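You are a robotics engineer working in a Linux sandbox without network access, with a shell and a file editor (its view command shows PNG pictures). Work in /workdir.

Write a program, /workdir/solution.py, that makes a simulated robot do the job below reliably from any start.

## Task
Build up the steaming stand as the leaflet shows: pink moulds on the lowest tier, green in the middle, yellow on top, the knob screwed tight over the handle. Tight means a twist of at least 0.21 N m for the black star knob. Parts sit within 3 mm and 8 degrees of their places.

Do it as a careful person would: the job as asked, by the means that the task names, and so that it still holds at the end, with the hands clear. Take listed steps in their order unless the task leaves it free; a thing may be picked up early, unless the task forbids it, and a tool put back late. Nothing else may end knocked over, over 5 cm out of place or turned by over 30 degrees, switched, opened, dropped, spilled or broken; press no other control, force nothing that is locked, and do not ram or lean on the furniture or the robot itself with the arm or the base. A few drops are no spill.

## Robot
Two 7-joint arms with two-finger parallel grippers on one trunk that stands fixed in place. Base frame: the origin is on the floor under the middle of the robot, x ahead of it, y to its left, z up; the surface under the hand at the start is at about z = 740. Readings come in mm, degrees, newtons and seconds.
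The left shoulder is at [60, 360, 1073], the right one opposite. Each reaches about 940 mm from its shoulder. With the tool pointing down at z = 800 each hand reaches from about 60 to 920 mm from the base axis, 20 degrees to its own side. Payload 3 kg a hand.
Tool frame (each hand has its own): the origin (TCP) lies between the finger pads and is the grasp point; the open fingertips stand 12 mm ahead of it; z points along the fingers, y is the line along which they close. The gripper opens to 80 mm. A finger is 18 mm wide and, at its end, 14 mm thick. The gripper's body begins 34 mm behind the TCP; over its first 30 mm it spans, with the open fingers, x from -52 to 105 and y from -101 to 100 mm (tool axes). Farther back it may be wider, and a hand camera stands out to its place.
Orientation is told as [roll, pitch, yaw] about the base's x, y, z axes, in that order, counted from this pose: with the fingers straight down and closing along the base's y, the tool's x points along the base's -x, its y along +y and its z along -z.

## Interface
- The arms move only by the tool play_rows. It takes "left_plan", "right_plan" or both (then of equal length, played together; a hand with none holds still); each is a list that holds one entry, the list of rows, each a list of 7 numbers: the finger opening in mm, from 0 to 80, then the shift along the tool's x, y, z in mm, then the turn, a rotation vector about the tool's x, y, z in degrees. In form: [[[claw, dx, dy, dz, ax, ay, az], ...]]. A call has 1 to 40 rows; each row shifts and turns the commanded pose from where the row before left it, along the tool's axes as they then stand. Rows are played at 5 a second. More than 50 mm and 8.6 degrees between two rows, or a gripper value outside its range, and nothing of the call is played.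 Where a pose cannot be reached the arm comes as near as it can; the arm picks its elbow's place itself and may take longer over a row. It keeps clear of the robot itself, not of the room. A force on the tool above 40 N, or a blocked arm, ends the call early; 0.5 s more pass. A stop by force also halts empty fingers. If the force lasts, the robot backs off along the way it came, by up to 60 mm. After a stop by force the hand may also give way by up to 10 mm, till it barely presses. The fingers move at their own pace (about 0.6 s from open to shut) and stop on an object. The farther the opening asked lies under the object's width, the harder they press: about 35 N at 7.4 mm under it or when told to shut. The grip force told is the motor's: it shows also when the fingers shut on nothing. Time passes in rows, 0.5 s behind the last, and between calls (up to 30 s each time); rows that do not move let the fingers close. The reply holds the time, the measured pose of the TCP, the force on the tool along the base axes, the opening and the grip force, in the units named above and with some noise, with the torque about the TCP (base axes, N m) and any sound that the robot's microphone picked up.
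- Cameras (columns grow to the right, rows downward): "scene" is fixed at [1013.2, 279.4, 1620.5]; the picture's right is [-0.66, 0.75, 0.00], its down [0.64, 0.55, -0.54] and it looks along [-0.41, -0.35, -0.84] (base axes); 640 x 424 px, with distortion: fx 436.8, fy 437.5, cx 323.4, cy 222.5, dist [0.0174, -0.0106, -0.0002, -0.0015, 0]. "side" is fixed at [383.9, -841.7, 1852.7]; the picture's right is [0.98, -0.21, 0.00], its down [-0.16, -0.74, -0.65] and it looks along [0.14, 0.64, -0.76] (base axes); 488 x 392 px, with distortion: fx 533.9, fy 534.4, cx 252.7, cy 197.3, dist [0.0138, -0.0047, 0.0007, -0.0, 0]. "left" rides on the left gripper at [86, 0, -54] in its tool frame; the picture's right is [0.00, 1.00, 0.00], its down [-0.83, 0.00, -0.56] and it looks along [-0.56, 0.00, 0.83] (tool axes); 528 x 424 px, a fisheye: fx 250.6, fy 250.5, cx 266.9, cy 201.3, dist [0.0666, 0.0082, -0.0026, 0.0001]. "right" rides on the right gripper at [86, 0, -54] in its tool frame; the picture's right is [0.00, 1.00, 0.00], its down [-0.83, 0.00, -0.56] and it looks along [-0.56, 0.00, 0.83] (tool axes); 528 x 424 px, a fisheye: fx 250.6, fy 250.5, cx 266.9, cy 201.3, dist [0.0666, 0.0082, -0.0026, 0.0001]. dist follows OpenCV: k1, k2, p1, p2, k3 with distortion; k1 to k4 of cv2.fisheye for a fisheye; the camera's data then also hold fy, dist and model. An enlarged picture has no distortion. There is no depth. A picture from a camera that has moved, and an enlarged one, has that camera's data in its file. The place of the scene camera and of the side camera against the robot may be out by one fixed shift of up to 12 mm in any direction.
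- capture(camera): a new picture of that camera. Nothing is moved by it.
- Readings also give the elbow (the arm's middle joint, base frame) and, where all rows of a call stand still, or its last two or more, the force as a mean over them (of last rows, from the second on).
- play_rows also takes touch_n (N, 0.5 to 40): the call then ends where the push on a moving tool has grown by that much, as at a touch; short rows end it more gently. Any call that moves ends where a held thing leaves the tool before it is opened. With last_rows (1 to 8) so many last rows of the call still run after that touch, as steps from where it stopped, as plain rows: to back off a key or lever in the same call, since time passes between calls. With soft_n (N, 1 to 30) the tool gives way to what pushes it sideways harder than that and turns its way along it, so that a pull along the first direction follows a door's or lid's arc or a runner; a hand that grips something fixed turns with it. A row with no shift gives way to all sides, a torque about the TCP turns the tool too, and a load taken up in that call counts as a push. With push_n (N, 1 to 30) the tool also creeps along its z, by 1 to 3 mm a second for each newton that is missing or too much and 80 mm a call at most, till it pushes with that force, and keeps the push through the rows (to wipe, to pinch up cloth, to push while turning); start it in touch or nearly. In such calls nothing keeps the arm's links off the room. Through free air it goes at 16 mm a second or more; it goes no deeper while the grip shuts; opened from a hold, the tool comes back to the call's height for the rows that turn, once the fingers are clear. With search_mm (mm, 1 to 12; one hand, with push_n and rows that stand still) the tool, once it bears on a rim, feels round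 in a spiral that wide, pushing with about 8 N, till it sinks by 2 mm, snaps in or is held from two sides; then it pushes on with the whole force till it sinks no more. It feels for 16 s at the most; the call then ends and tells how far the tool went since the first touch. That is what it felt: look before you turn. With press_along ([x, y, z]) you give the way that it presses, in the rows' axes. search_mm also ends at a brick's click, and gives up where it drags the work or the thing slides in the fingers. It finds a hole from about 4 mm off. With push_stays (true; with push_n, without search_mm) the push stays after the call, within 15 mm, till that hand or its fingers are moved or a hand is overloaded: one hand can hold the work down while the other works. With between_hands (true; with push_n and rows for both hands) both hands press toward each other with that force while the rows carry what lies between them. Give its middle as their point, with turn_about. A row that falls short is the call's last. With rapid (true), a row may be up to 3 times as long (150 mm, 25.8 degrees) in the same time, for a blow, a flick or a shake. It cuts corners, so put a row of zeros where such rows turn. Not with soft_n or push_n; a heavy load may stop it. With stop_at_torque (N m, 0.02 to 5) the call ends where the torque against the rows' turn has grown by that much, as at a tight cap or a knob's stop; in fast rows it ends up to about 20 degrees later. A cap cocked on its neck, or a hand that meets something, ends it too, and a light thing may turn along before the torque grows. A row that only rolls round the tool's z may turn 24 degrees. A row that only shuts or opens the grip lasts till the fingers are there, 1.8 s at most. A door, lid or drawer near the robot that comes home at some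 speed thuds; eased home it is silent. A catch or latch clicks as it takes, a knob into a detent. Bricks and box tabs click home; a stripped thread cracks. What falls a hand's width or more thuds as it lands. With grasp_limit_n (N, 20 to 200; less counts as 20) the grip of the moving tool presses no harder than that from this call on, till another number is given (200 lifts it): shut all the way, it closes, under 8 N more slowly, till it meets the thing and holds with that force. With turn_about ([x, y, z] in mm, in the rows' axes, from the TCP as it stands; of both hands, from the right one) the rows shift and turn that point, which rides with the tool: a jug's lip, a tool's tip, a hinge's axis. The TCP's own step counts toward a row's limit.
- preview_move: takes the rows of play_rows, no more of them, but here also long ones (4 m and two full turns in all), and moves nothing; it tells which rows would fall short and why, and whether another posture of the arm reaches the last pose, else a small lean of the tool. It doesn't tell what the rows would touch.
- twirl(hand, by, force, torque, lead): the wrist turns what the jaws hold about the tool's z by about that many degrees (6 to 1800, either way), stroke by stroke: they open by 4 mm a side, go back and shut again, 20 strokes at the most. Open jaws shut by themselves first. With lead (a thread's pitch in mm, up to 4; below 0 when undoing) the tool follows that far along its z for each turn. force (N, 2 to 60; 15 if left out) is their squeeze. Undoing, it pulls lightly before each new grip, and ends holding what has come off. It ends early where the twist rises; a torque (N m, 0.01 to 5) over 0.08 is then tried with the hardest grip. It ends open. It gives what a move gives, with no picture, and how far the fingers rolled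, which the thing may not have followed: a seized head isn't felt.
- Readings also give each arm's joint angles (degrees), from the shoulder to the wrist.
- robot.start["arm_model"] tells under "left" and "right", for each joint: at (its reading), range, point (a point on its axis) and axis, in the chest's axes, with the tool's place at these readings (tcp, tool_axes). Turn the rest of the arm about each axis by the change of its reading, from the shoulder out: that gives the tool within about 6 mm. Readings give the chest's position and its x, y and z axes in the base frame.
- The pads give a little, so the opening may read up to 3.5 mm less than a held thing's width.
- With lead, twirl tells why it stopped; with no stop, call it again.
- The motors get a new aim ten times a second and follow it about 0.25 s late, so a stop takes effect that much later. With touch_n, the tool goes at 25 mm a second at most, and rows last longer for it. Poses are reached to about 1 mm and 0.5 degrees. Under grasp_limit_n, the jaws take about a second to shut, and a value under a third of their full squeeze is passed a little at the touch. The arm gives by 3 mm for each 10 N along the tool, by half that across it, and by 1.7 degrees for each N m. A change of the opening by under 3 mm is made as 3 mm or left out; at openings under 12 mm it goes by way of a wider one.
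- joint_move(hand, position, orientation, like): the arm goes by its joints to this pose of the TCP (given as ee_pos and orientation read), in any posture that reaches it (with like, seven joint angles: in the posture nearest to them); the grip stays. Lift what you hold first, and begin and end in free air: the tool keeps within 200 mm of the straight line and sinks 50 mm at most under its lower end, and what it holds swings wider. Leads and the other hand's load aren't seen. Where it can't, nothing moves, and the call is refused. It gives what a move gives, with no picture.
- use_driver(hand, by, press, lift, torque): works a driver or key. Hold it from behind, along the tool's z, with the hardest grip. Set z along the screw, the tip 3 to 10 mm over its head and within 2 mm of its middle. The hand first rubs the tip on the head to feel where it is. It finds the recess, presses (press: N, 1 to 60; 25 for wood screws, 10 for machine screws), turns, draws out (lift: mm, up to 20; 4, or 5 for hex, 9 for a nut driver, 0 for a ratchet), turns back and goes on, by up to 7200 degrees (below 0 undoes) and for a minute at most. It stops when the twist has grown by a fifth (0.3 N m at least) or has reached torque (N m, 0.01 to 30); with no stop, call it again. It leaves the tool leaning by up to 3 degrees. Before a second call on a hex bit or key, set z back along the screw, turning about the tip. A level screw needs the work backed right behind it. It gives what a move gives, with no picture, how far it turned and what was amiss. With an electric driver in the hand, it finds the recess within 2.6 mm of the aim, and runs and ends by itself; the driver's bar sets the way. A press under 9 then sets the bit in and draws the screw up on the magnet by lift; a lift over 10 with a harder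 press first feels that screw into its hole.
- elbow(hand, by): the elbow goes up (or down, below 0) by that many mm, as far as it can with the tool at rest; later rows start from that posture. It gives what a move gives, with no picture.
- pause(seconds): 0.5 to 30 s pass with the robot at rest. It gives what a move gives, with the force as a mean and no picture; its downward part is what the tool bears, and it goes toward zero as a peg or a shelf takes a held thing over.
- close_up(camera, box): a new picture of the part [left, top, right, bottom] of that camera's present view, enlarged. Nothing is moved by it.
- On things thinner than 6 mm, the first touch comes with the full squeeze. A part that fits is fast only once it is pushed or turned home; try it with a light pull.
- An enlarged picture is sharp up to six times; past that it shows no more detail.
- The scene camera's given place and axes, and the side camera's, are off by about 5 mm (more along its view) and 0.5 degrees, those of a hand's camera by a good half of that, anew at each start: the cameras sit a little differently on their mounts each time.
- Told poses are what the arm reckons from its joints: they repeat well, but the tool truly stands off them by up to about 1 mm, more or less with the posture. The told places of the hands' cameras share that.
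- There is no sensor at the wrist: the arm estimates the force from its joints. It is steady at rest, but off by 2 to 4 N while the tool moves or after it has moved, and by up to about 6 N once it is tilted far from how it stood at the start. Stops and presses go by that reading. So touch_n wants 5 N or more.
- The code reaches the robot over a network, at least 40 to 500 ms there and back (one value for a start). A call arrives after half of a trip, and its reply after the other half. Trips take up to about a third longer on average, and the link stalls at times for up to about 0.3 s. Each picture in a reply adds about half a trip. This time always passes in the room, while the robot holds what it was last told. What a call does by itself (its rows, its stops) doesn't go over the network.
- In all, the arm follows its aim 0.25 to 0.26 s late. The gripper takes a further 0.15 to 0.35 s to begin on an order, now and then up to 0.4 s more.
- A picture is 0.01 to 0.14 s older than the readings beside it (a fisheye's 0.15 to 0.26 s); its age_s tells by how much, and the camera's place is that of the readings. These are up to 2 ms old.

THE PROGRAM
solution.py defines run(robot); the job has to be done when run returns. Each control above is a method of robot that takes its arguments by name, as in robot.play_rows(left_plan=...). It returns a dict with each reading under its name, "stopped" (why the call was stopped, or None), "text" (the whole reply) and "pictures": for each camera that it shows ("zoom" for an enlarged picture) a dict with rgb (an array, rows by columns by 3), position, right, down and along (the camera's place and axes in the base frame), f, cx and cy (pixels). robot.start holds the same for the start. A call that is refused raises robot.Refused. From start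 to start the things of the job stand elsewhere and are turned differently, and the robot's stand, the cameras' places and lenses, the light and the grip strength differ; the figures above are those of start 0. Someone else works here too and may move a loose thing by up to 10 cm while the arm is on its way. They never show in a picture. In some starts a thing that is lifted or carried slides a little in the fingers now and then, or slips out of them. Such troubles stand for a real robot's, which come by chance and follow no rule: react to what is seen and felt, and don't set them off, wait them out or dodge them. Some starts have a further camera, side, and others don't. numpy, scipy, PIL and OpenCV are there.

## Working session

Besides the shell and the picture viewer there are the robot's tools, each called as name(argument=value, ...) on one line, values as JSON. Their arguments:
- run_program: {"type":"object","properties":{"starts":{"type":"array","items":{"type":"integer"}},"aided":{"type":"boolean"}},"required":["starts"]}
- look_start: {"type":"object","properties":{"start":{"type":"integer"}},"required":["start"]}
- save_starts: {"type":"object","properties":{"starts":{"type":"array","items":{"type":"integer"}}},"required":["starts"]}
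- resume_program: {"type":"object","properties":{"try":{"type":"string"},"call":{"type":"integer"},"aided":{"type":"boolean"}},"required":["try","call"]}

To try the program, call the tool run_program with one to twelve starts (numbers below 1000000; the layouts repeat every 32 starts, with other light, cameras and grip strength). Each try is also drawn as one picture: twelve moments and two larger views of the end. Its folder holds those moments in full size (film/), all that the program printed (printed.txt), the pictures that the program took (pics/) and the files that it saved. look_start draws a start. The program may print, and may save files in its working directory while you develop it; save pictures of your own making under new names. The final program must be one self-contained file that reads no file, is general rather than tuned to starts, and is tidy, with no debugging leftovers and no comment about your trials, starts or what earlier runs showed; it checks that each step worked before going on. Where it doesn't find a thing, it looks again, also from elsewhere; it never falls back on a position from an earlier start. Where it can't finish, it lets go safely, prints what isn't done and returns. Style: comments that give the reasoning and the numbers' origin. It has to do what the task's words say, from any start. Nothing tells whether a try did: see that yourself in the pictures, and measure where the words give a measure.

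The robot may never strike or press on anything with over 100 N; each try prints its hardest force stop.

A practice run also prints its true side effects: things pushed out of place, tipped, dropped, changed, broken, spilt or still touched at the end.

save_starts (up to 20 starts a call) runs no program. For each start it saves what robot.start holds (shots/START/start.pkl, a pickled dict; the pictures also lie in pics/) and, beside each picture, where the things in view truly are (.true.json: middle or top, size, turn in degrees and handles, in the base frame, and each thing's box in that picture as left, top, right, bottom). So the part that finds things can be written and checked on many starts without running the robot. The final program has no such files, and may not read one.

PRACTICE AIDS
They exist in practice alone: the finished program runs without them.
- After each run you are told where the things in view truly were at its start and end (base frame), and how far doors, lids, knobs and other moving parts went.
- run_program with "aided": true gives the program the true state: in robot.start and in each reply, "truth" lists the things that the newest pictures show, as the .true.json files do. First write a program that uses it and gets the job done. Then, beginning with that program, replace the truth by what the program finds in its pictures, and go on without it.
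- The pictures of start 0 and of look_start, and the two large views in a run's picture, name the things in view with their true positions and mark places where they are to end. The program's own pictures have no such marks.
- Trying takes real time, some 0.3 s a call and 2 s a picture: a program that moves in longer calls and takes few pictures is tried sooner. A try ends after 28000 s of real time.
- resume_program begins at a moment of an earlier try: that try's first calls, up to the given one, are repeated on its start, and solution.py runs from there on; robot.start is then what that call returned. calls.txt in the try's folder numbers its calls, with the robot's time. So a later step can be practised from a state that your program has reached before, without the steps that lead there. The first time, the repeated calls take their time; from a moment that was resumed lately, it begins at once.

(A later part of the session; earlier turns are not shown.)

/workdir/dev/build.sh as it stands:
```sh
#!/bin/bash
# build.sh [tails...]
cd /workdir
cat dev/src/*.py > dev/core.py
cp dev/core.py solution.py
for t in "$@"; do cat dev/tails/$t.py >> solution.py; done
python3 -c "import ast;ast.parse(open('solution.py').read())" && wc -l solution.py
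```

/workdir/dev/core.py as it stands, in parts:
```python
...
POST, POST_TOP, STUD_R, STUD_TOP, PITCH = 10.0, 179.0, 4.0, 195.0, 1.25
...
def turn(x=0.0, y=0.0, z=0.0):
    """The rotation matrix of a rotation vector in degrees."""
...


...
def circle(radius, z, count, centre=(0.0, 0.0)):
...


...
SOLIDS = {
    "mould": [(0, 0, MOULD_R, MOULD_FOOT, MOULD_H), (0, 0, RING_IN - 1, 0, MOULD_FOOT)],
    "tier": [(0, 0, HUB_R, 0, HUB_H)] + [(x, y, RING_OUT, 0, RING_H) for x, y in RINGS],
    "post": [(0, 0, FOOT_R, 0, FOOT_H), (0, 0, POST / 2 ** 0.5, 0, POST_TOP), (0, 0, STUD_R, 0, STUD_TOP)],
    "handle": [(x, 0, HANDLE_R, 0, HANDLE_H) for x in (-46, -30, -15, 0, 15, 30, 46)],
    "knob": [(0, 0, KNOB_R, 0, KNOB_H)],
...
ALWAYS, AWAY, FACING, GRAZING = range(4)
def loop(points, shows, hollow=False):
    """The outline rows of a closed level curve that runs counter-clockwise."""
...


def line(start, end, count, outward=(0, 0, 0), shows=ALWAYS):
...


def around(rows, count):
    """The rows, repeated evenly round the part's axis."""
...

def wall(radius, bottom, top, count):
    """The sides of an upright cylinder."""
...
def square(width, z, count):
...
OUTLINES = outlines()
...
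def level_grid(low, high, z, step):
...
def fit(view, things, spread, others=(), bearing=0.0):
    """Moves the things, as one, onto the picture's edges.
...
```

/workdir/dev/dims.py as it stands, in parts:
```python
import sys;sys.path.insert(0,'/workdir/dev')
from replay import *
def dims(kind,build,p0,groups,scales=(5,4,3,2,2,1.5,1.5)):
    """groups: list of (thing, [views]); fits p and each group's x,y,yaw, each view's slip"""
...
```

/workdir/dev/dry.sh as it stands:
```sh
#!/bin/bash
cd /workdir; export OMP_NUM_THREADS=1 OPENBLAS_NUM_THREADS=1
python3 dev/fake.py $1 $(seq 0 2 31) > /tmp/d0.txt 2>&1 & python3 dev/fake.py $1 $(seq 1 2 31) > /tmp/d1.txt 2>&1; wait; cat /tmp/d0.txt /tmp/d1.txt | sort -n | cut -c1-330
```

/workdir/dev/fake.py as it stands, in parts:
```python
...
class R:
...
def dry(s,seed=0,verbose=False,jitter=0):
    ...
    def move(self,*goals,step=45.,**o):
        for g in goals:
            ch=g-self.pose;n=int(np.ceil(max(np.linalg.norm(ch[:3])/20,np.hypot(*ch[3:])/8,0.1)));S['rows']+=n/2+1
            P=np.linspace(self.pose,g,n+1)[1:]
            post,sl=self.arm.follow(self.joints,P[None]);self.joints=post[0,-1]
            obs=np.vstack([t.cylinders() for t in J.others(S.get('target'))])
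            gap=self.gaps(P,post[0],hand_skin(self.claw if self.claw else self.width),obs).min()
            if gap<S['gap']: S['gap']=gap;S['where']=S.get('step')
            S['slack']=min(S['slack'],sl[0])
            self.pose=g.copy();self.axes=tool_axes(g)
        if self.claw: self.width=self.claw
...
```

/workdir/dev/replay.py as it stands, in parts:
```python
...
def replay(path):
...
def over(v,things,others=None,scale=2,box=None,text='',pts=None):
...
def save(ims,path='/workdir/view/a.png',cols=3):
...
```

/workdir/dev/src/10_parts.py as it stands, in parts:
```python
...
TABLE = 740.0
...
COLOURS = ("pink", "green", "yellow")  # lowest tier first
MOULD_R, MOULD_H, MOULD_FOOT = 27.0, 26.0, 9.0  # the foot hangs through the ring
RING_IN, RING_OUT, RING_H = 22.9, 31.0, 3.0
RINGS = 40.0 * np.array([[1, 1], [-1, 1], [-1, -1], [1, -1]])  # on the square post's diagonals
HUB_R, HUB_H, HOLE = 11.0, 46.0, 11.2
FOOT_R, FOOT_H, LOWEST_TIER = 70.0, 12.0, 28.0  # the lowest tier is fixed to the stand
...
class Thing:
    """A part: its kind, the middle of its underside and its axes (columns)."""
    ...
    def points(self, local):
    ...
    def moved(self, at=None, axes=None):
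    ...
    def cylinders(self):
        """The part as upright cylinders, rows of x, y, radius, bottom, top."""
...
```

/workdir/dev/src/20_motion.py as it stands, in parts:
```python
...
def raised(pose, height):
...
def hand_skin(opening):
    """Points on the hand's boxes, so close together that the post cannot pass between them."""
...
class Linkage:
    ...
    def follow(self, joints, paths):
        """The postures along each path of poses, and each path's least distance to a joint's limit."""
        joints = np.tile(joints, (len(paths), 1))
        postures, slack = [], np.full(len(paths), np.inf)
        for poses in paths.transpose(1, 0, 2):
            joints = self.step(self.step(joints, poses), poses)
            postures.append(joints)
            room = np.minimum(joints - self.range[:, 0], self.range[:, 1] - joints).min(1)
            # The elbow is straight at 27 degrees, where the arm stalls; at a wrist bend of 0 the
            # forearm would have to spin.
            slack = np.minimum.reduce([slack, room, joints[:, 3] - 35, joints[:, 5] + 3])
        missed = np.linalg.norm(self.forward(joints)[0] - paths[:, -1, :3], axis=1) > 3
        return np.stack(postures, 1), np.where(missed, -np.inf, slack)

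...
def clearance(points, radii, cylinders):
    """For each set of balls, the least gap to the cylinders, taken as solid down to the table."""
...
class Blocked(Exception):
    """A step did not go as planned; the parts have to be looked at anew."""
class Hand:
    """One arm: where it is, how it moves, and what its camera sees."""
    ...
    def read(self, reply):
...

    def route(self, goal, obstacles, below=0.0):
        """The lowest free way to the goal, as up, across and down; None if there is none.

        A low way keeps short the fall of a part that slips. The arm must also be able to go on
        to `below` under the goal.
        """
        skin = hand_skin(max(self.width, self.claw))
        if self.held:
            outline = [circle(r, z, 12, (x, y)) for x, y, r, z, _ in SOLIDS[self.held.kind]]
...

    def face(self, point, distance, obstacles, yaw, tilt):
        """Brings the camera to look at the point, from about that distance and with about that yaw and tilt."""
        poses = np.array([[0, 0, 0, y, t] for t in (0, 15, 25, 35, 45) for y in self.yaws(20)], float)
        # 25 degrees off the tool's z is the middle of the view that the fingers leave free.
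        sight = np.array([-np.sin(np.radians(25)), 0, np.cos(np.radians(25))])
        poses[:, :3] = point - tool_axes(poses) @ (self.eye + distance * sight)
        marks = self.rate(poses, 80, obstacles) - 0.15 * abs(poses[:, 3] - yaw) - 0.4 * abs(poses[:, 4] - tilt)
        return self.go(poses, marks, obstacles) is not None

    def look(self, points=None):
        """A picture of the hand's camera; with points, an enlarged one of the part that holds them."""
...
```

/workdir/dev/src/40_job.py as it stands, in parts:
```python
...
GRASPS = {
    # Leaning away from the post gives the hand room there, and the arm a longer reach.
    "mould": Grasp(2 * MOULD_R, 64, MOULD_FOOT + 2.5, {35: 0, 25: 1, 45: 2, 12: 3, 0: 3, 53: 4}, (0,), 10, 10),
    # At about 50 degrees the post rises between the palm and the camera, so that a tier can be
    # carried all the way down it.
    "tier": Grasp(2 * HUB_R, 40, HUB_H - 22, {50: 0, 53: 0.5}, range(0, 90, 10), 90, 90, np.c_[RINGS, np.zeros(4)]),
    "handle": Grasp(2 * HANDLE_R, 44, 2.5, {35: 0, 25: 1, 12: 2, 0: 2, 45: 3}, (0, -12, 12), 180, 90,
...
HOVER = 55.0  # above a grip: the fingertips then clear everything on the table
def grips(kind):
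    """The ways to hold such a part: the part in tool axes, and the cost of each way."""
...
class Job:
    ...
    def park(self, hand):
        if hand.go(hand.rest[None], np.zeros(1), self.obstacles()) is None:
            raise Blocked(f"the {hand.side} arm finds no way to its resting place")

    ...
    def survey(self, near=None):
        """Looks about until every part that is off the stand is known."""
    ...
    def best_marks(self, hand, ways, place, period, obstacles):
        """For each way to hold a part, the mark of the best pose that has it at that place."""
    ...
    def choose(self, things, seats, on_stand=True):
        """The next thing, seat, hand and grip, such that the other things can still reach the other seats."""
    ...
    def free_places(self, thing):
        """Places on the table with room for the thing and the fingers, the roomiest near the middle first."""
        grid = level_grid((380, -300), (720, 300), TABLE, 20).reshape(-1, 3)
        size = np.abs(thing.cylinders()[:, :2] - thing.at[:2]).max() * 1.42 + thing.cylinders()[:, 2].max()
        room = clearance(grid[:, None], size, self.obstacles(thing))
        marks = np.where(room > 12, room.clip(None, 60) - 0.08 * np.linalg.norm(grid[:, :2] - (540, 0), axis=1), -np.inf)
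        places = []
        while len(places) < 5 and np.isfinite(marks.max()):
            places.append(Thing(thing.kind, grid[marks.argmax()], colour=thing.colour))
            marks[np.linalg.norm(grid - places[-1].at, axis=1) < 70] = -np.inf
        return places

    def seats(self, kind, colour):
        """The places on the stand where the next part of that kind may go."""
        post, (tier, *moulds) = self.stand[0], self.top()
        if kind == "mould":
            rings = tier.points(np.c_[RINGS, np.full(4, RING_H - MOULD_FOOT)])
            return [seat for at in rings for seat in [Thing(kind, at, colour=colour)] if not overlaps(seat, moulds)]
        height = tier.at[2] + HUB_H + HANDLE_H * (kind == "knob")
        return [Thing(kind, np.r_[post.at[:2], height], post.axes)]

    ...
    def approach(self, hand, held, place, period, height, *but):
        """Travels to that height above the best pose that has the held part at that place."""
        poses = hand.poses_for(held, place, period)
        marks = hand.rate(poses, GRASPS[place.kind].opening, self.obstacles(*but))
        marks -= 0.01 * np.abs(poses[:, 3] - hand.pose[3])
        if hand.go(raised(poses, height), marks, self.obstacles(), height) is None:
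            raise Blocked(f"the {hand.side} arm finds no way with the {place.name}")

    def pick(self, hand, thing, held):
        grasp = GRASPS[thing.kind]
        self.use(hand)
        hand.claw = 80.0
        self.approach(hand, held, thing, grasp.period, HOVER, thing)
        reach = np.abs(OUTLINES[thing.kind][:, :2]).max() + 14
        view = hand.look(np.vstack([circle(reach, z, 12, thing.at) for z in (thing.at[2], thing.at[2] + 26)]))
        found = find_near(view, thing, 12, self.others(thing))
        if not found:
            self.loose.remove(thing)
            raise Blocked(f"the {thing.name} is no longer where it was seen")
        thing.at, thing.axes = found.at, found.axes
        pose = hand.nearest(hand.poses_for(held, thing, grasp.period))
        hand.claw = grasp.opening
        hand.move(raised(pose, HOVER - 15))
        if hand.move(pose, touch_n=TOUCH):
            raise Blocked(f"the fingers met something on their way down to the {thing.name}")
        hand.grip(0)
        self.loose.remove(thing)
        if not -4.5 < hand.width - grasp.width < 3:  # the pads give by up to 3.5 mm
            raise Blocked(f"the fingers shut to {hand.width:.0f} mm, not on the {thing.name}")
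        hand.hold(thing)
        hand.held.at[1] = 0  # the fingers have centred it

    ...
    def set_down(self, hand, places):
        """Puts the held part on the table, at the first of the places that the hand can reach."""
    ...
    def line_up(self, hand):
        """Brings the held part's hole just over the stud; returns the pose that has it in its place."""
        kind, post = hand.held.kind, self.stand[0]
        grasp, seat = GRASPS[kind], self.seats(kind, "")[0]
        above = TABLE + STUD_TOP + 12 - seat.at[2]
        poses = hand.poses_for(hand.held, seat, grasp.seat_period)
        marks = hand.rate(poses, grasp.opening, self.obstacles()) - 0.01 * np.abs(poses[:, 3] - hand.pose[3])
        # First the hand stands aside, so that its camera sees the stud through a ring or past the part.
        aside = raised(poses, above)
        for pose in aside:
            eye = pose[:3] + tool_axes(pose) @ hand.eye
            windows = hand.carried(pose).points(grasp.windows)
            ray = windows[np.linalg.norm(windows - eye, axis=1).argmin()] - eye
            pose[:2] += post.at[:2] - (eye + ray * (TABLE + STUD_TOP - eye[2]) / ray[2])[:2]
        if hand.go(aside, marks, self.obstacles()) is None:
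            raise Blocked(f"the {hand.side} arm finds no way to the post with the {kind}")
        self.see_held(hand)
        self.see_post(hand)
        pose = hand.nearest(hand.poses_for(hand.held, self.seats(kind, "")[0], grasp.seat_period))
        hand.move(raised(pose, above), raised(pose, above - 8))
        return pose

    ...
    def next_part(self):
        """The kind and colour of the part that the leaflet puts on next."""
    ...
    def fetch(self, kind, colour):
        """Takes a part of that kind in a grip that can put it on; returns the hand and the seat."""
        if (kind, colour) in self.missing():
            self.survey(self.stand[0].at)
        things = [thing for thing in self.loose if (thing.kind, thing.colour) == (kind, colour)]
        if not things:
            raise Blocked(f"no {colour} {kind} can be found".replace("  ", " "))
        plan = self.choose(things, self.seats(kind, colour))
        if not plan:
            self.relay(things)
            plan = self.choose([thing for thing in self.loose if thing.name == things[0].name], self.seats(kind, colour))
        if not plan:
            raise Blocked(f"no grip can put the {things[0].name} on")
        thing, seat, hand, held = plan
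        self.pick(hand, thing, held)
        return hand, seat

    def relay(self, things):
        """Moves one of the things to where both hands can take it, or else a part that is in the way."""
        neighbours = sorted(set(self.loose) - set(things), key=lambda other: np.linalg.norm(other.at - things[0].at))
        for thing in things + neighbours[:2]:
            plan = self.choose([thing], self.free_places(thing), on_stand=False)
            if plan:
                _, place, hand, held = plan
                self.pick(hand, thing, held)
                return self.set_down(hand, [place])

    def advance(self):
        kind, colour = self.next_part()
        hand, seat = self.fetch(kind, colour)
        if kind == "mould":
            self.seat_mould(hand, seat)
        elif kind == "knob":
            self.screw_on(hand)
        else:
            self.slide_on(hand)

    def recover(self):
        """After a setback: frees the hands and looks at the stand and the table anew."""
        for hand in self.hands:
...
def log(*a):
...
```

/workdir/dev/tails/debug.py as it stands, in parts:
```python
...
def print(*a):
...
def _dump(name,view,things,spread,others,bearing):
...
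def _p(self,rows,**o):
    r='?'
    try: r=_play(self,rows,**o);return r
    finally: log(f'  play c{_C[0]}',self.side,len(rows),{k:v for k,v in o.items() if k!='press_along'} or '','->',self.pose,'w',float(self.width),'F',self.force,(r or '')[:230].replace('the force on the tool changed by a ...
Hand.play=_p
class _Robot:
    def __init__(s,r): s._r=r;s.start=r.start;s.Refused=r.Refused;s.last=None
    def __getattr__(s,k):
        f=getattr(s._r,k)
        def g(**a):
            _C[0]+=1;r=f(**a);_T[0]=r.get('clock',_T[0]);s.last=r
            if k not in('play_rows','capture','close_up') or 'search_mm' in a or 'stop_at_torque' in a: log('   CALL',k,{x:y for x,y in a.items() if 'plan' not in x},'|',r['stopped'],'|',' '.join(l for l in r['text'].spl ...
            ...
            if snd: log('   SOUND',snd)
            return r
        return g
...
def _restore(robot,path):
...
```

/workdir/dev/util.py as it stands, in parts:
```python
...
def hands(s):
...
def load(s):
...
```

```bash
cd /workdir; python3 - <<'EOF'
p='dev/src/20_motion.py';s=open(p).read()
s=s.replace("joints[:, 3] - 35","joints[:, 3] - 31")
open(p,'w').write(s)
p='dev/src/40_job.py';s=open(p).read()
s=s.replace('''{50: 0, 53: 0.5}, range(0, 90, 10)''','''{50: 0, 53: 0.5, 35: 2, 10: 2}, range(0, 90, 10)''')
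a=s.index("    def relay(self, things):");b=s.index("    def advance(self):")
s=s[:a]+'''    def relay(self, things):
        """Moves the first of the things that can be taken to a roomy place within reach of both hands."""
        for thing in things:
            plan = self.choose([thing], self.free_places(thing), on_stand=False)
            if plan:
                _, place, hand, held = plan
                self.pick(hand, thing, held)
                return self.set_down(hand, [place])

    def clear_stand(self):
        """Moves away the parts that the wide palm could no longer get at once the stand has grown."""
        for thing in list(self.loose):
            if np.linalg.norm(thing.at - self.stand[0].at) < 230:
                level = COLOURS.index(thing.colour) if thing.colour else 1 if thing.kind == "tier" else 2
                tier = self.stand[1].moved(self.stand[1].at + (0, 0, level * HUB_H))
                grown = [tier] + [Thing("mould", at) for at in tier.points(SEATS)]
                obstacles = np.vstack([self.stand[0].cylinders(), *map(Thing.cylinders, grown)])
                ways, period = grips(thing.kind), GRASPS[thing.kind].period
                if max(self.best_marks(hand, ways, thing, period, obstacles).max() for hand in self.hands) < 11:
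                    self.relay([thing])

'''+s[b:]
s=s.replace('''            self.relay(things)
''','''            self.relay(things + sorted(set(self.loose) - set(things), key=lambda other: np.linalg.norm(other.at - things[0].at))[:2])
''')
s=s.replace('''        kind, colour = self.next_part()
        hand, seat''','''        self.clear_stand()
        kind, colour = self.next_part()
        hand, seat''')
s=s.replace('''            rings = tier.points(np.c_[RINGS, np.full(4, RING_H - MOULD_FOOT)])
            return [seat for at in rings for''','''            return [seat for at in tier.points(SEATS) for''')
s=s.replace('''        room = clearance(grid[:, None], size, self.obstacles(thing))
''','''        room = clearance(grid[:, None], size, self.obstacles(thing))
        room = np.minimum(room, np.linalg.norm(grid - self.stand[0].at, axis=1) - 190)  # room for the palm
''')
s=s.replace("grid = level_grid((380, -300), (720, 300), TABLE, 20)","grid = level_grid((360, -300), (760, 300), TABLE, 20)")
open(p,'w').write(s)
p='dev/src/10_parts.py';s=open(p).read()
s=s.replace("HUB_R, HUB_H, HOLE","SEATS = np.c_[RINGS, np.full(4, RING_H - MOULD_FOOT)]  # of the moulds on a tier\nHUB_R, HUB_H, HOLE",1)
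open(p,'w').write(s)
p='dev/fake.py';s=open(p).read()
s=s.replace("S['where']=S.get('step')","S['where']=S.get('step')+(f' {sys._getframe(1).f_code.co_name}/{sys._getframe(2).f_code.co_name}/{sys._getframe(3).f_code.co_name} {self.side} {np.round(P[0])} {np.round(g)}' if gap<0.5 else '')")
open(p,'w').write(s)
EOF
dev/build.sh debug; time dev/dry.sh 0
```

```text
1374 solution.py
0 ok gap 1.5 (green mould) slack 12 rows 898 cpu 15  17
1 ok gap 1.5 (yellow mould) slack 9 rows 880 cpu 16  17
2 ok gap 1.5 (green mould) slack 9 rows 898 cpu 14  16
3 ok gap 1.5 (yellow mould) slack 15 rows 950 cpu 14  17
4 FAIL no grip can put the handle on gap 1.4 (pink mould) slack 11 rows 868 cpu 20 pR35 pR35 pL35 pL53 tL50 gR35 gR35 gL35 gL45 tR53 yR35 yL35 yR35 yL35 kL0 [no grip can put the handle on.] kL0 [no grip can put the handle on.] kL0 [no grip can put the handle on.] 20
5 ok gap 1.5 (yellow mould) slack 10 rows 844 cpu 13  16
6 ok gap 1.5 (yellow mould) slack 7 rows 862 cpu 15  16
7 ok gap 1.4 (pink mould) slack -inf rows 921 cpu 14  17
8 ok gap 1.3 (yellow mould) slack 7 rows 864 cpu 14  16
9 ok gap 1.5 (yellow mould) slack 9 rows 904 cpu 12  16
10 ok gap 1.4 (green mould) slack 15 rows 885 cpu 14  16
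11 FAIL the left arm finds no way with the tier gap 1.5 (green mould) slack -63 rows 533 cpu 12 pL35 pR35 pR35 pR53 tR50 gL25 gL35 gR35 gL45 tL53 [the left arm finds no way to the post with the tier.] [the left arm finds no way with the tier.] [the left arm finds no way with the tier.] 13
12 ok gap 1.5 (pink mould) slack 8 rows 924 cpu 14  17
13 ok gap -15.0 (pink mould travel/go/approach left [ 702.  152. 1080.  232.   53.] [ 634.  -66. 1080.   40.   53.]) slack -32 rows 860 cpu 14 ['[the left arm finds no way to the post with the tier.]'] 18
14 ok gap 1.5 (yellow mould) slack 11 rows 926 cpu 16  17
15 ok gap 1.5 (pink mould) slack 16 rows 918 cpu 14  16
16 ok gap -2.0 (green mould pick/pick/fetch right [ 907. -402.  786.  330.   35.] [ 907. -402.  766.  330.   35.]) slack -inf rows 888 cpu 14  17
17 ok gap 1.4 (pink mould) slack 9 rows 1040 cpu 14  17
18 ok gap 1.5 (yellow mould) slack 16 rows 861 cpu 12  17
19 ok gap 1.5 (yellow mould) slack 13 rows 799 cpu 15  16
20 FAIL the right arm finds no way with the yellow mould gap 1.5 (pink mould) slack -29 rows 636 cpu 16 yR35 pL35 pR35 pL35 pR53 tL50 gL35 gR35 gR35 gL45 tR53 yR35 [the right arm finds no way with the yellow mould.] yR35 [the right arm finds no way with the yellow mould.] yR35 [the right arm finds no way with the yellow mould.] 
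21 ok gap 0.7 (handle) slack 9 rows 857 cpu 16  16
22 ok gap 1.4 (yellow mould) slack 7 rows 920 cpu 15  16
23 ok gap 1.5 (pink mould) slack 15 rows 851 cpu 14  16
24 ok gap 0.6 (handle) slack 9 rows 872 cpu 14  16
25 ok gap -11.0 (handle travel/go/approach left [593.  82. 910. 279.  45.] [593.  82. 812. 279.  45.]) slack 13 rows 846 cpu 12  16
26 ok gap 1.5 (pink mould) slack 13 rows 858 cpu 16  17
27 ok gap 1.4 (green mould) slack 8 rows 888 cpu 15  17
28 ok gap 1.5 (green mould) slack 10 rows 876 cpu 15  17
29 ok gap 1.4 (pink mould) slack 14 rows 892 cpu 15  16
30 ok gap 1.5 (green mould) slack 13 rows 1012 cpu 14  17
31 ok gap 1.5 (green mould) slack -1 rows 1008 cpu 14  17
real	3m58.135s
user	7m32.621s
sys	0m6.940s
```

```bash
cd /workdir; python3 - <<'EOF'
p='dev/src/40_job.py';s=open(p).read()
s=s.replace('''        hand.claw = 80.0
        self.approach(hand, held, thing''','''        hand.claw = grasp.opening
        self.approach(hand, held, thing''').replace('''        hand.claw = grasp.opening
        hand.move(raised(pose, HOVER - 15))''','''        hand.move(raised(pose, HOVER - 15))''')
open(p,'w').write(s)
p='dev/fake.py';s=open(p).read()
s=s.replace("            S['slack']=min","            if verbose and sl[0]<4 and S.setdefault('n',0)<4: S['n']+=1;print('   slack',round(sl[0],1) if np.isfinite(sl[0]) else sl[0],S.get('step'),[sys._getframe(k).f_code.co_name for k in (1,2,3)],self.side,np.round(self.pose),np.round(g),np.round(post[0,0]),np.round(self.joints))\n            S['slack']=min")
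open(p,'w').write(s)
EOF
dev/build.sh debug; (python3 dev/fake.py 0 11 20 13 | cut -c1-260 >/tmp/d0.txt) & python3 dev/fake.py 0 7 16 31 | cut -c1-260; wait; cat /tmp/d0.txt; python3 -c "
import pickle;print(pickle.load(open('/workdir/shots/0/start.pkl','rb'))['arm_model']['left']['range'])"
```

```text
1373 solution.py
   slack -inf yellow mould ['travel', 'go', 'park'] right [614. 106. 960. 310.  35.] [ 497. -197.  992.  245.   18.] [ 14.  51.  52.  77. -69.  90. -53.] [-70.  -1.  94. 130. -11.  64. -35.]
7 ok gap 1.4 (pink mould) slack -inf rows 918 cpu 15 hL25 pR35 pR35 pL35 pL53 tR50 gL53 gR35 gR45 gR45 tL53 yL35 yR35 yR35 yL35 hR35 kL0 17
   slack -inf knob ['travel', 'go', 'line_up'] right [ 550. -357.  760.   92.    0.] [ 550. -357.  960.   92.    0.] [ 46.  33. -40. 134.  49.  28.  54.] [ 94.  -1. -94. 137.  -2.  43.  90.]
16 ok gap -2.0 (green mould pick/pick/fetch right [ 907. -402.  786.  330.   35.] [ 907. -402.  766.  330.   35.]) slack -inf rows 888 cpu 14 tR50 pR35 pL35 pR35 pR53 tL50 gR35 gL35 gR35 gR45 tR50 yR35 yR35 yR35 yR35 hR35 kR0 17
   slack -1.3 pink mould ['travel', 'go', 'approach'] right [ 451.  253. 1080.  150.   53.] [ 681.   51. 1080.  310.   53.] [30. 55. 30. 47. 27. 99. 74.] [ 23.  46.  39.  65. -77.  97. -68.]
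31 ok gap 1.5 (green mould) slack -1 rows 1008 cpu 14 hR12 pR35 pR35 pL35 pR53 tL50 gL35 gR35 gR35 gL45 tR50 yR35 yL35 yR35 yL35 hR35 kL0 17
   slack -62.0 tier ['travel', 'go', 'approach'] left [ 640.   35. 1020.   40.   46.] [ 850.  202. 1020.  300.   53.] [ 36.  24.   4.  99. -54.  67. -66.] [  1. 104.  -5. -31.  48.  76. 124.]
   slack -62.5 tier ['travel', 'go', 'approach'] left [ 850.  202. 1020.  300.   53.] [850. 202. 833. 300.  53.] [  1. 106.  -5. -31.  48.  75. 123.] [  3. 117.  -3. -27.  51.  63. 112.]
   slack -56.4 tier ['pick', 'pick', 'fetch'] left [850. 202. 833. 300.  53.] [850. 202. 818. 300.  53.] [  3. 118.  -3. -25.  51.  62. 110.] [  3. 118.  -3. -25.  51.  62. 110.]
   slack -54.7 tier ['pick', 'pick', 'fetch'] left [850. 202. 818. 300.  53.] [850. 202. 778. 300.  53.] [  3. 118.  -2. -24.  51.  60. 108.] [  4. 119.  -2. -22.  52.  59. 106.]
11 FAIL the left arm finds no way with the tier gap 1.5 (green mould) slack -62 rows 532 cpu 14 pL35 pR35 pR35 pR53 tR50 gL25 gL35 gR35 gL45 tL53 [the left arm finds no way to the post with the tier.] [the left arm finds no way with the tier.] [the left arm fi
   slack -9.8 tier ['slide_on', 'advance', 'build'] right [654. -21. 980.  60.  53.] [654. -21. 901.  60.  53.] [-21.  37.  59. 113.  78.   0.  61.] [-25.  58.  69. 105.  92. -13.  30.]
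   slack -24.6 tier ['release', 'slide_on', 'advance'] right [654. -21. 901.  60.  53.] [654. -21. 965.  60.  53.] [-28.  63.  76. 104.  93. -19.  25.] [-29.  66.  83.  99. 101. -28.  14.]
   slack -28.7 yellow mould ['recover', 'build', 'dry'] right [654. -21. 965.  60.  53.] [654. -21. 995.  60.  53.] [-30.  67.  85.  98. 102. -30.  13.] [-30.  67.  87.  97. 104. -32.  11.]
   slack -28.7 yellow mould ['recover', 'build', 'dry'] right [654. -21. 995.  60.  53.] [654. -21. 995.  60.  53.] [-30.  67.  87.  97. 104. -32.  11.] [-30.  67.  87.  97. 104. -32.  11.]
20 FAIL the right arm finds no way with the yellow mould gap 1.5 (pink mould) slack -29 rows 636 cpu 16 yR35 pL35 pR35 pL35 pR53 tL50 gL35 gR35 gR35 gL45 tR53 yR35 [the right arm finds no way with the yellow mould.] yR35 [the right arm finds no way with the ye
   slack -31.6 pink mould ['travel', 'go', 'approach'] left [ 704.  161. 1080.  240.   53.] [ 634.  -66. 1080.   40.   53.] [ -8.  45.  22.  61.  32. 102.  63.] [  8.  44.  60.  83. -87.  97. -65.]
   slack -2.6 tier ['recover', 'build', 'dry'] left [850. 102. 778. 300.  53.] [850. 102. 995. 300.  53.] [-19.  82.  54.  72.  -7.  15. 110.] [-24.  60.  56.  81.  -4.  22. 122.]
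   slack -1.5 tier ['travel', 'go', 'approach'] left [850. 102. 995. 300.  53.] [635. -48. 990. 270.  53.] [-25.  60.  58.  84.  -4.  22. 121.] [-31.  57.  71. 109.  -6.  23. 111.]
13 ok gap -15.0 (pink mould travel/go/approach left [ 702.  152. 1080.  232.   53.] [ 634.  -66. 1080.   40.   53.]) slack -32 rows 860 cpu 16 pR35 pR35 pL35 pL53 tR50 gR35 gR45 gR35 gL35 tL53 [the left arm finds no way to the post with the tier.] tR53 yR35 yL
[[-164.0, 164.0], [-99.0, 99.0], [-164.0, 164.0], [6.0, 174.0], [-164.0, 164.0], [-33.0, 179.0], [-209.0, 119.0]]
```

```bash
cd /workdir; python3 - <<'EOF'
p='dev/src/20_motion.py';s=open(p).read()
s=s.replace("joints[:, 3] - 31","joints[:, 3] - 35")
a=s.index("    def route(self, goal");b=s.index("    def face(self, point")
s=s[:a]+'''    def route(self, goal, then, obstacles):
        """A free way to the goal, as up, across and down, from which the arm can go on to `then`; or None."""
        skin = hand_skin(max(self.width, self.claw))
        if self.held:
            outline = [circle(r, z, 12, (x, y)) for x, y, r, z, _ in SOLIDS[self.held.kind]]
            skin = np.vstack([skin, self.held.points(np.vstack(outline))])
        lowest = min(self.pose[2], goal[2])
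        heights = np.unique(np.r_[lowest, max(self.pose[2], goal[2]), np.arange(810, 1081, 30)].clip(lowest))
        # A long turn may need the arm to draw in on the way, and an empty hand to stand up.
        height, inward = (a.ravel() for a in np.meshgrid(heights, (0.0, 0.15, 0.3, 0.45)))
        ways = np.tile([self.pose, (self.pose + goal) / 2, goal], (len(height), 1, 1))
        ways[:, 1, :2] += inward[:, None] * (self.arm.pivots[0, :2] - ways[:, 1, :2])
        ways[:, 1, 4] *= 1 if self.held else 1 - 2 * inward
        ways[..., 2] = np.maximum(ways[..., 2], height[:, None])
        change = np.abs(np.diff(ways, axis=1))
        count = int(max(np.linalg.norm(change[..., :2], axis=2).max() / 20, change[..., 3:].max() / 8)) + 2
        across = np.concatenate([np.linspace(ways[:, k], ways[:, k + 1], count, axis=1) for k in (0, 1)], 1)
        paths = np.concatenate([np.linspace(self.pose, ways[:, 0], 6, axis=1), across,
                                np.linspace(ways[:, 2], goal, 6, axis=1),
                                np.tile(np.linspace(goal, then, 4), (len(ways), 1, 1))], 1)
        postures, slack = self.arm.follow(self.joints, paths)
        least = min(self.SLACK, self.arm.follow(self.joints, self.pose[None, None])[1][0] - 2)
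        # Low and straight is best, as long as the joints have room.
        for k in np.argsort(0.02 * height + 12 * inward - slack.clip(None, 22)):
            if slack[k] > least:
                gaps = self.gaps(across[k], postures[k, 6:-10], skin, obstacles)
                # On the way 15 mm are kept; near its ends no more than the ends themselves leave.
                edge = np.minimum(np.arange(len(gaps)), np.arange(len(gaps))[::-1])
                if (gaps > np.where(edge < 2, self.MARGIN, 15.0)).all():
                    straight = abs(ways[k, 1] - ways[k, [0, 2]].mean(0)).max() < 1
                    return [*ways[k, ::2 if straight else 1], goal]
        return None

    def travel(self, way):
        stopped = self.move(*[pose for pose, last in zip(way, [self.pose] + way) if np.abs(pose - last).max() > 0.05])
        if stopped:
            raise Blocked(f"the {self.side} arm was stopped on its way: {stopped}")

    def go(self, poses, marks, obstacles, then=None):
        """Travels to the best of the marked poses that has a free way; False if none has."""
        for k in np.argsort(-marks)[:8]:
            way = np.isfinite(marks[k]) and self.route(poses[k], (poses if then is None else then)[k], obstacles)
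            if way:
                self.travel(way)
                return True
        return False

'''+s[b:]
s=s.replace("return self.go(poses, marks, obstacles) is not None","return self.go(poses, marks, obstacles)")
open(p,'w').write(s)
p='dev/src/40_job.py';s=open(p).read()
s=s.replace("if hand.go(hand.rest[None], np.zeros(1), self.obstacles()) is None:","if not hand.go(hand.rest[None], np.zeros(1), self.obstacles()):")
s=s.replace("if hand.go(raised(poses, height), marks, self.obstacles(), height) is None:","if not hand.go(raised(poses, height), marks, self.obstacles(), poses):")
s=s.replace("if hand.go(aside, marks, self.obstacles()) is None:","if not hand.go(aside, marks, self.obstacles(), poses):")
open(p,'w').write(s)
p='dev/tails/debug.py';s=open(p).read()
s=s.replace("'F',self.force,(r","'F',self.force,'J',np.round(self.joints).astype(int),(r")
s=s.replace("class _Robot:","""_move=Hand.move
def _m(self,*goals,**o):
    P=[self.pose]
    for g in goals:
        c=g-P[-1];P+=list(np.linspace(P[-1],g,int(max(np.linalg.norm(c[:3])/20,np.hypot(*c[3:])/8))+2)[1:])
    pred=self.arm.follow(self.joints,np.array(P)[None])[0][0,-1]
    r=_move(self,*goals,**o)
    if not r and goals and (np.abs(pred-self.joints).max()>8 or np.abs(goals[-1]-self.pose).max()>2): log('   PRED',np.round(pred-self.joints),'miss',self.pose-goals[-1])
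    return r
Hand.move=_m
class _Robot:""")
open(p,'w').write(s)
EOF
cat > dev/tails/t2.py <<'EOF'


def run(robot):
    robot=_Robot(robot);J=_restore(robot,'/workdir/runs/013_start1/state112.pkl')
    J.survey()
    hd=[t for t in J.loose if t.kind=='handle'][0];h=J.hands[0]
    for k,(yaw,tilt,d) in enumerate(((180,0,160),(260,0,200),(340,0,160),(120,20,200),(220,40,170),(300,0,250))):
        if J.face(h,hd.at,d,yaw,tilt): _dump(f'handle{k}.pkl',h.look(hd.points(OUTLINES['handle'][:,:3]*1.1)),[hd],None,[],0)
    post=J.stand[0]
    for k,(yaw,tilt,d) in enumerate(((180,0,150),(260,0,150),(340,0,150),(220,40,150))):
        if J.face(h,post.at+(0,0,STUD_TOP),d,yaw,tilt): _dump(f'post{k}.pkl',h.look(np.vstack([circle(12, post.at[2] + z, 8, post.at) for z in (POST_TOP, STUD_TOP)])),[post],None,[],0)
    for kind in ('tier','tier','handle','knob'):
        hand,seat=J.fetch(kind,'')
        (J.screw_on if kind=='knob' else J.slide_on)(hand)
EOF
dev/build.sh debug t2; (dev/dry.sh 0 > /tmp/dry0.txt 2>&1 &)
```

```text
1392 solution.py
```

resume_program(try="013_start1", call=112, aided=true)

```text
start 1: the program crashed; ended at 299 s after 90 calls; force stops 0; side effects: ss knob is still touched; picture: runs/014_start1/film.png
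truly, at the start (base frame, mm): steaming stand base middle [666.0, -139.0, 837.0], turned -91.0 degrees; pink nest mould middle [471.0, -121.0, 753.0], turned -141.0 degrees; pink nest mould middle [855.0, -400.0, 753.0], turned -82.0 degrees; pink nest mould middle [723.0, 124.0, 753.0], turned 93.0 degrees; pink nest mould middle [372.0, -253.0, 753.0], turned 63.0 degrees; steaming tier middle [851.0, 0.0, 763.0], turned -90.0 degrees; green nest mould middle [649.0, 101.0, 753.0], turned -91.0 degrees; green nest mould middle [615.0, -411.0, 753.0], turned -5.0 degrees; green nest mould middle [708.0, -276.0, 753.0], turned 51.0 degrees; green nest mould middle [731.0, 15.0, 753.0], turned 111.0 degrees; steaming tier middle [851.0, -260.0, 763.0], turned -90.0 degrees; yellow nest mould middle [544.0, -5.0, 753.0], turned -78.0 degrees; yellow nest mould middle [557.0, -285.0, 753.0], turned 63.0 degrees; yellow nest mould middle [748.0, -414.0, 753.0], turned -89.0 degrees; yellow nest mould middle [632.0, -5.0, 753.0], turned 95.0 degrees; wooden lifting handle middle [449.0, 4.0, 747.0], turned -73.0 degrees
truly, at the end (base frame, mm): steaming stand base middle [666.0, -139.0, 837.0], turned -91.0 degrees; pink nest mould middle [471.0, -121.0, 753.0], turned -141.0 degrees; pink nest mould middle [855.0, -400.0, 753.0], turned -82.0 degrees; pink nest mould middle [723.0, 124.0, 753.0], turned 93.0 degrees; pink nest mould middle [372.0, -253.0, 753.0], turned 63.0 degrees; steaming tier middle [666.0, -139.0, 883.0], turned -90.0 degrees; green nest mould middle [649.0, 101.0, 753.0], turned -91.0 degrees; green nest mould middle [615.0, -411.0, 753.0], turned -5.0 degrees; green nest mould middle [708.0, -276.0, 753.0], turned 51.0 degrees; green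 nest mould middle [731.0, 15.0, 753.0], turned 111.0 degrees; steaming tier middle [667.0, -139.0, 837.0], turned -89.0 degrees; yellow nest mould middle [544.0, -5.0, 753.0], turned -78.0 degrees; yellow nest mould middle [557.0, -285.0, 753.0], turned 63.0 degrees; yellow nest mould middle [748.0, -414.0, 753.0], turned -89.0 degrees; yellow nest mould middle [632.0, -5.0, 753.0], turned 95.0 degrees; wooden lifting handle middle [667.0, -139.0, 913.0], turned -92.0 degrees
Traceback (most recent call last):
  File "solution.py", line 1392, in run
    (J.screw_on if kind=='knob' else J.slide_on)(hand)
    ~~~~~~~~~~~~~~~~~~~~~~~~~~~~~~~~~~~~~~~~~~~~^^^^^^
  File "solution.py", line 1373, in g
    return f(self,*a,**k)
  File "solution.py", line 1182, in screw_on
    raise Unfinished("knob")
<run_path>.Unfinished: knob
```

```bash
cd /workdir; sed -n '/== pick/,$p' runs/014_start1/log.txt | sed -E 's/ +/ /g; s/\[ /[/g; s/stopped in row.*/STOP/' | cut -c1-190; grep PRED runs/014_start1/log.txt | head
```

```text
== pick c143 t=185 right ('tier', array([851.85, -259.51, 740. ]))
 play c144 right 33 -> [850.4 -261.8 832.72 59.86 49.9 ] w 40.0 F [-1.8 2.5 0.4] J [14 58 -18 75 86 52 67] 
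fit 9 right tier 1 m 0.83 s 0.75 at [851.37 -258.92 740. ] yaw 0.06 lean 0.0 d [-0.48 -0.66 0. ]
 play c146 right 2 -> [850. -260.9 818.92 59.87 49.8 ] w 40.0 F [-3.3 2.6 1.4] J [14 59 -18 74 86 51 66] 
 play c147 right 2 {'touch_n': 7.0} -> [850.1 -260.5 778.72 60.35 49.8 ] w 40.0 F [-2.2 1.8 0. ] J [12 64 -16 70 87 50 64] 
 play c148 right 1 -> [850.5 -260.8 778.82 60.43 50.2 ] w 21.2 F [-1.3 2.1 0.3] J [12 64 -16 70 87 51 64] 
 play c149 right 1 -> [850.5 -260.8 778.82 60.43 50.2 ] w 21.2 F [-1.3 2. 0.1] J [12 64 -16 70 87 51 64] 
== slide_on c149 t=199 right
 play c150 right 15 -> [620.8 -183.1 984.72 59.09 50. ] w 21.2 F [-1. 2.4 0. ] J [31 7 -18 131 88 35 61] 
fit 10 right tier 1 m 0.76 s 0.71 at [621.73 -181.6 946.16] yaw -1.41 lean 0.25 d [-0.21 -0.06 0.27]
fit 11 right tier 1 m 0.77 s 0.71 at [621.74 -181.6 946.16] yaw -1.4 lean 0.24 d [-0.2 -0.06 0.27]
fit 12 right post 1 m 0.89 s 0.89 at [666.64 -138.58 740. ] yaw 0.24 lean 0.0 d [0.9 1.89 -0. ]
 play c153 right 5 -> [665.8 -140.4 977.92 60.61 50.3 ] w 21.2 F [-1.7 2.9 0.7] J [31 16 -16 120 87 36 65] 
 play c154 right 4 {'touch_n': 7.0} -> [666.2 -140.4 852.72 60.67 50.2 ] w 21.2 F [-1. 1.1 -0.2] J [30 31 -15 116 104 39 47] 
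left 0.17
 play c155 right 1 -> [666.3 -140.5 852.72 61.17 50.2 ] w 40.2 F [-0.3 1.2 1.5] J [30 31 -15 116 104 39 47] 
 play c156 right 1 -> [666.2 -140.5 852.72 61.17 50.2 ] w 40.2 F [-0.2 1.3 1.5] J [30 31 -15 116 104 39 47] 
 play c157 right 4 -> [666.3 -140.8 965.22 61.07 50.2 ] w 40.2 F [-1.9 1. 1.9] J [31 17 -16 120 89 36 62] 
fit 13 right tier 1 m 0.81 s 0.74 at [666.9 -138.38 814.06] yaw 0.72 lean 0.21 d [0.27 0.2 0.06]
on 0.81 [0.27 0.2 0.06] 0.21 0.48
== pick c158 t=214 left ('tier', array([852.39, 2.25, 740. ]))
 play c159 right 18 -> [379.3 -498.7 1050.82 179.9 -0. ] w 40.2 F [-1.2 3. 1.4] J [14 -42 -35 154 -25 65 -2] 
 play c160 left 25 -> [849.2 0.6 832.57 -0.51 49.8 ] w 40.0 F [-1.6 -0.8 1.9] J [15 68 16 58 -86 25 -93] 
fit 14 left tier 1 m 0.83 s 0.73 at [851.88 0.38 740. ] yaw -0.14 lean 0.0 d [0.74 0.63 0. ]
 play c162 left 2 -> [849.9 1.3 818.67 0.05 50.1 ] w 40.0 F [-1. 1.3 2. ] J [16 70 15 56 -86 25 -92] 
 play c163 left 2 {'touch_n': 7.0} -> [848.9 0. 778.67 0.05 50.1 ] w 40.0 F [-0.4 0.7 2.5] J [17 76 14 50 -87 24 -91] 
 play c164 left 1 -> [848.9 0. 778.67 0.05 50.1 ] w 21.4 F [-1.4 0.9 2.5] J [17 76 14 50 -87 24 -91] 
 play c165 left 1 -> [848.9 0. 778.67 0.05 50.1 ] w 21.4 F [-1.2 0.9 2.5] J [17 76 14 50 -87 24 -91] 
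== slide_on c165 t=231 left
 play c166 left 16 -> [621.7 -181. 986.77 0.19 49.9 ] w 21.4 F [2.1 0.4 2.5] J [28 38 26 89 -82 48 -79] 
fit 15 left tier 1 m 0.85 s 0.68 at [624.16 -181.53 948.28] yaw -0.08 lean 0.28 d [-0.38 -0.37 0.19]
fit 16 left tier 1 m 0.86 s 0.68 at [624.18 -181.52 948.28] yaw -0.09 lean 0.3 d [-0.37 -0.36 0.19]
fit 17 left post 1 m 0.95 s 0.89 at [667.11 -139.47 740. ] yaw -0.19 lean 0.0 d [0.48 -0.89 -0. ]
 play c169 left 5 -> [664.4 -139.3 977.77 0.11 50.2 ] w 21.4 F [-1. 0.5 2. ] J [25 39 24 89 -84 43 -80] 
 play c170 left 3 {'touch_n': 7.0} -> [664.6 -139.2 898.67 0.15 50. ] w 21.4 F [-0.2 1.4 1.3] J [26 46 22 87 -91 41 -72] 
left 0.19
 play c171 left 1 -> [664.6 -139.2 898.77 0.15 50. ] w 40.3 F [-0.3 1. 2.2] J [26 46 22 87 -91 41 -72] 
 play c172 left 1 -> [664.6 -139.2 898.67 0.15 50. ] w 40.3 F [-0.3 1. 2.1] J [26 46 22 87 -91 41 -72] 
 play c173 left 3 -> [664.3 -138.8 964.97 0.15 50. ] w 40.3 F [-2.7 -1.8 2.1] J [24 40 24 89 -85 42 -79] 
fit 18 left tier 1 m 0.86 s 0.68 at [666.56 -139.69 860.12] yaw -0.12 lean 0.06 d [-0.56 -0.22 0.12]
on 0.86 [-0.56 -0.22 0.12] 0.06 0.07
== pick c174 t=245 right ('handle', array([448.29, 3.41, 740. ]))
 play c175 left 25 -> [380.3 499.2 1050.47 179.9 -0.2 ] w 40.3 F [-1.5 -3.3 0.2] J [-20 -35 -3 155 -2 60 -22] 
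 play c176 right 16 -> [446. 4.9 811.42 287.69 34.9 ] w 44.2 F [-2.4 2.9 2.7] J [62 32 -11 115 -27 57 -37] 
fit 19 right handle 1 m 0.85 s 1.0 at [450.16 4.38 740. ] yaw 107.19 lean 0.0 d [0.62 -0.28 -0. ]
 play c178 right 2 -> [450.6 5.3 797.52 287.09 34.9 ] w 44.2 F [-2.2 -0.6 2.8] J [62 35 -11 114 -27 56 -36] 
 play c179 right 2 {'touch_n': 7.0} -> [449.9 5.8 758.12 287.02 35.3 ] w 44.2 F [-2.6 2.8 1.6] J [61 40 -11 112 -27 53 -34] 
 play c180 right 1 -> [449.9 5.8 758.02 287.02 35.3 ] w 24.7 F [-2.7 2.7 1.9] J [61 40 -11 112 -27 53 -34] 
 play c181 right 1 -> [449.9 5.8 758.02 287.02 35.3 ] w 24.7 F [-2.7 2.6 1.8] J [61 40 -11 112 -27 53 -34] 
== slide_on c181 t=261 right
 play c182 right 16 -> [697.9 -97.3 964.22 269.93 35.4 ] w 24.7 F [-3.3 1.4 1.7] J [44 45 -19 71 -18 83 -58] 
fit 20 right handle 1 m 0.73 s 0.82 at [697.08 -97.39 942.37] yaw 90.4 lean 0.56 d [-0.74 1.38 -3.84]
fit 21 right handle 1 m 0.85 s 0.82 at [697.17 -97.14 943.33] yaw 90.26 lean 2.64 d [-0.65 1.63 -2.88]
fit 22 right post 1 m 0.99 s 0.92 at [666.16 -138.61 740. ] yaw -2.39 lean 0.0 d [-0.95 0.86 -0. ]
 play c185 right 5 -> [666. -137.8 961.12 266.94 35.5 ] w 24.7 F [-4.1 1.8 2.1] J [44 36 -20 86 -19 78 -54] 
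 play c186 right 2 {'touch_n': 7.0} -> [666.8 -137.9 927.72 267.03 35.6 ] w 24.7 F [-4.2 5.2 1.6] J [45 39 -22 88 -18 74 -53] 
left -0.14
 play c187 right 1 -> [667.1 -139.4 927.72 267.12 35.8 ] w 43.7 F [-2.5 2.4 1.6] J [45 39 -22 88 -18 75 -53] 
 play c188 right 1 -> [667.1 -139.4 927.62 267.12 35.8 ] w 43.7 F [-2.4 2.4 1.6] J [45 39 -22 88 -18 75 -53] 
 play c189 right 2 -> [667.2 -139.4 965.32 267.18 35.7 ] w 43.7 F [-2.4 0.9 -0.2] J [45 36 -22 86 -19 78 -55] 
fit 23 right handle 1 m 0.89 s 0.95 at [666.2 -138.13 903.38] yaw 87.86 lean 0.61 d [0.04 0.48 -2.62]
on 0.89 [0.04 0.48 -2.62] 0.61 0.25
== pick c190 t=273 left ('knob', array([454.26, -236.02, 740. ]))
 play c191 right 13 -> [380.1 -499. 1051.12 179.9 0.4 ] w 43.7 F [-2.5 1.3 0.7] J [14 -42 -34 154 -25 65 -2] 
 play c192 left 27 -> [453.9 -235.1 815.07 187.6 0.1 ] w 46.3 F [-1.2 -1.1 -0.3] J [28 56 37 84 -38 54 84] 
fit 24 left knob 1 m 0.94 s 1.0 at [455.07 -237.17 740. ] yaw 29.99 lean 0.0 d [0.81 0.1 0. ]
 play c194 left 2 -> [455.6 -237.6 799.37 187.6 0.1 ] w 46.3 F [-1.1 -1.4 2.4] J [29 58 36 82 -38 53 84] 
 play c195 left 2 {'touch_n': 7.0} -> [454.6 -237.6 759.97 187.6 0.1 ] w 46.3 F [-1.1 -0.1 2.7] J [31 62 34 80 -40 50 84] 
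 play c196 left 1 -> [454.7 -237.5 759.97 187.6 0.1 ] w 31.1 F [-1.3 0.1 2.6] J [31 61 34 80 -40 50 84] 
 play c197 left 1 -> [454.8 -237.5 759.97 187.6 0.1 ] w 31.1 F [-1.3 0.1 2.7] J [31 61 34 80 -40 50 84] 
== screw_on c197 t=290 left
 play c198 left 17 -> [706. -85.5 968.17 230.1 0.1 ] w 31.1 F [-2.8 1.5 -0.2] J [21 57 29 50 -24 78 93] 
fit 25 left knob 1 m 0.89 s 1.0 at [706.21 -86.03 948.36] yaw 72.66 lean 0.06 d [0.01 -0.77 0.16]
fit 26 left knob 1 m 0.91 s 1.0 at [706.21 -86.03 948.36] yaw 72.64 lean 0.06 d [0.01 -0.77 0.16]
fit 27 left post 1 m 0.85 s 0.88 at [666.5 -139.58 740. ] yaw -3.56 lean 0.0 d [0.34 -0.97 -0. ]
 play c201 left 5 -> [666.8 -139.5 958.47 228.8 0. ] w 31.1 F [-1.3 -1.4 0. ] J [26 58 29 50 -25 77 96] 
 play c202 left 2 {'touch_n': 7.0} -> [666.8 -138.7 947.07 228.8 0. ] w 31.1 F [-2.2 -1.5 1.3] J [24 59 31 51 -27 76 98] STOP
left 7.26
```

```bash
cd /workdir; cat > /tmp/a.py <<'EOF'
import sys;sys.path.insert(0,'/workdir/dev')
from dims import *
import glob
R='/workdir/runs/014_start1'
def build(p):
    H,R_,hole,W,L,zt,zb=p
    bar=[]
    for z,sh in ((zt,AWAY),(zb,FACING)):
        bar+=[line((16,y,z),(L-4,y,z),12,(0,np.sign(y),0),sh) for y in (-W,W)]+[line((L,-6,z),(L,6,z),8,(1,0,0),sh)]
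    return np.vstack([around(np.vstack(bar),2),square(hole,H,6),loop(circle(R_,H,36),ALWAYS)])
V=[replay(f)[0] for f in sorted(glob.glob(R+'/handle*.pkl'))]
G=[(Thing('handle',np.array([449.3,4,740.]),turn(z=107.2)),V),(Thing('handle',np.array([450.16,4.38,740.]),turn(z=107.2)),[replay(R+'/fit019.pkl')[0]])]
p,it=dims('handle',build,[14,13,11.2,9,55,11,2],G,(8,6,5,4,3,2,2,1.5));print(np.round(p,2).tolist())
ims=[]
for v,t in it[:6]:
    f=fit(v,[t],(2,2,0,0,0,3),());print(round(f.match,2),f.thing.at,end=' ')
    ims.append(over(v,[t],(),1))
save(ims,cols=3)
def build(p):
    top,r1,r2,sh,w=p
    return np.vstack([loop(circle(r1,top,32),ALWAYS),square(w,sh,8),wall(r2,sh+1,top-1,8)])
V=[replay(f)[0] for f in sorted(glob.glob(R+'/post*.pkl'))]
p,it=dims('post',build,[195,3.1,4,179,10],[(Thing('post',np.array([666.3,-139,740.]),turn(z=-1)),V)],(12,8,6,5,4,3,2,2));print('\n',np.round(p,2).tolist(),it[0][1].yaw)
ims=[]
for v,t in it: ims.append(over(v,[t],(),1,(130,100,400,430)))
for n in (12,27):
    v,t,s,o,b=replay(f'{R}/fit{n:03d}.pkl');f=fit(v,t,s,o,b);print(f.match,f.thing.at,f.thing.yaw);ims.append(over(v,f.things,o,1,(130,100,400,430)))
save(ims,'/workdir/view/b.png',6)
EOF
python3 /tmp/a.py; cat /tmp/dry0.txt
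```

```text
[13.3, 12.52, 10.88, 9.0, 55.0, 11.0, 2.0]
0.6 [449.19   5.14 740.05] 0.78 [448.88   5.04 740.1 ] 0.8 [448.37   4.26 740.03] 0.7 [448.4    4.76 739.96] 0.85 [448.31   4.71 739.97] 0.78 [448.7    4.27 739.88] 
 [194.91, 3.03, 3.95, 179.04, 9.76] -0.5006534885873876
0.9154929577464789 [ 666.66 -138.48  740.  ] -0.44547974673410107
0.9428571428571428 [ 666.61 -139.5   740.  ] -4.832990156412557
```

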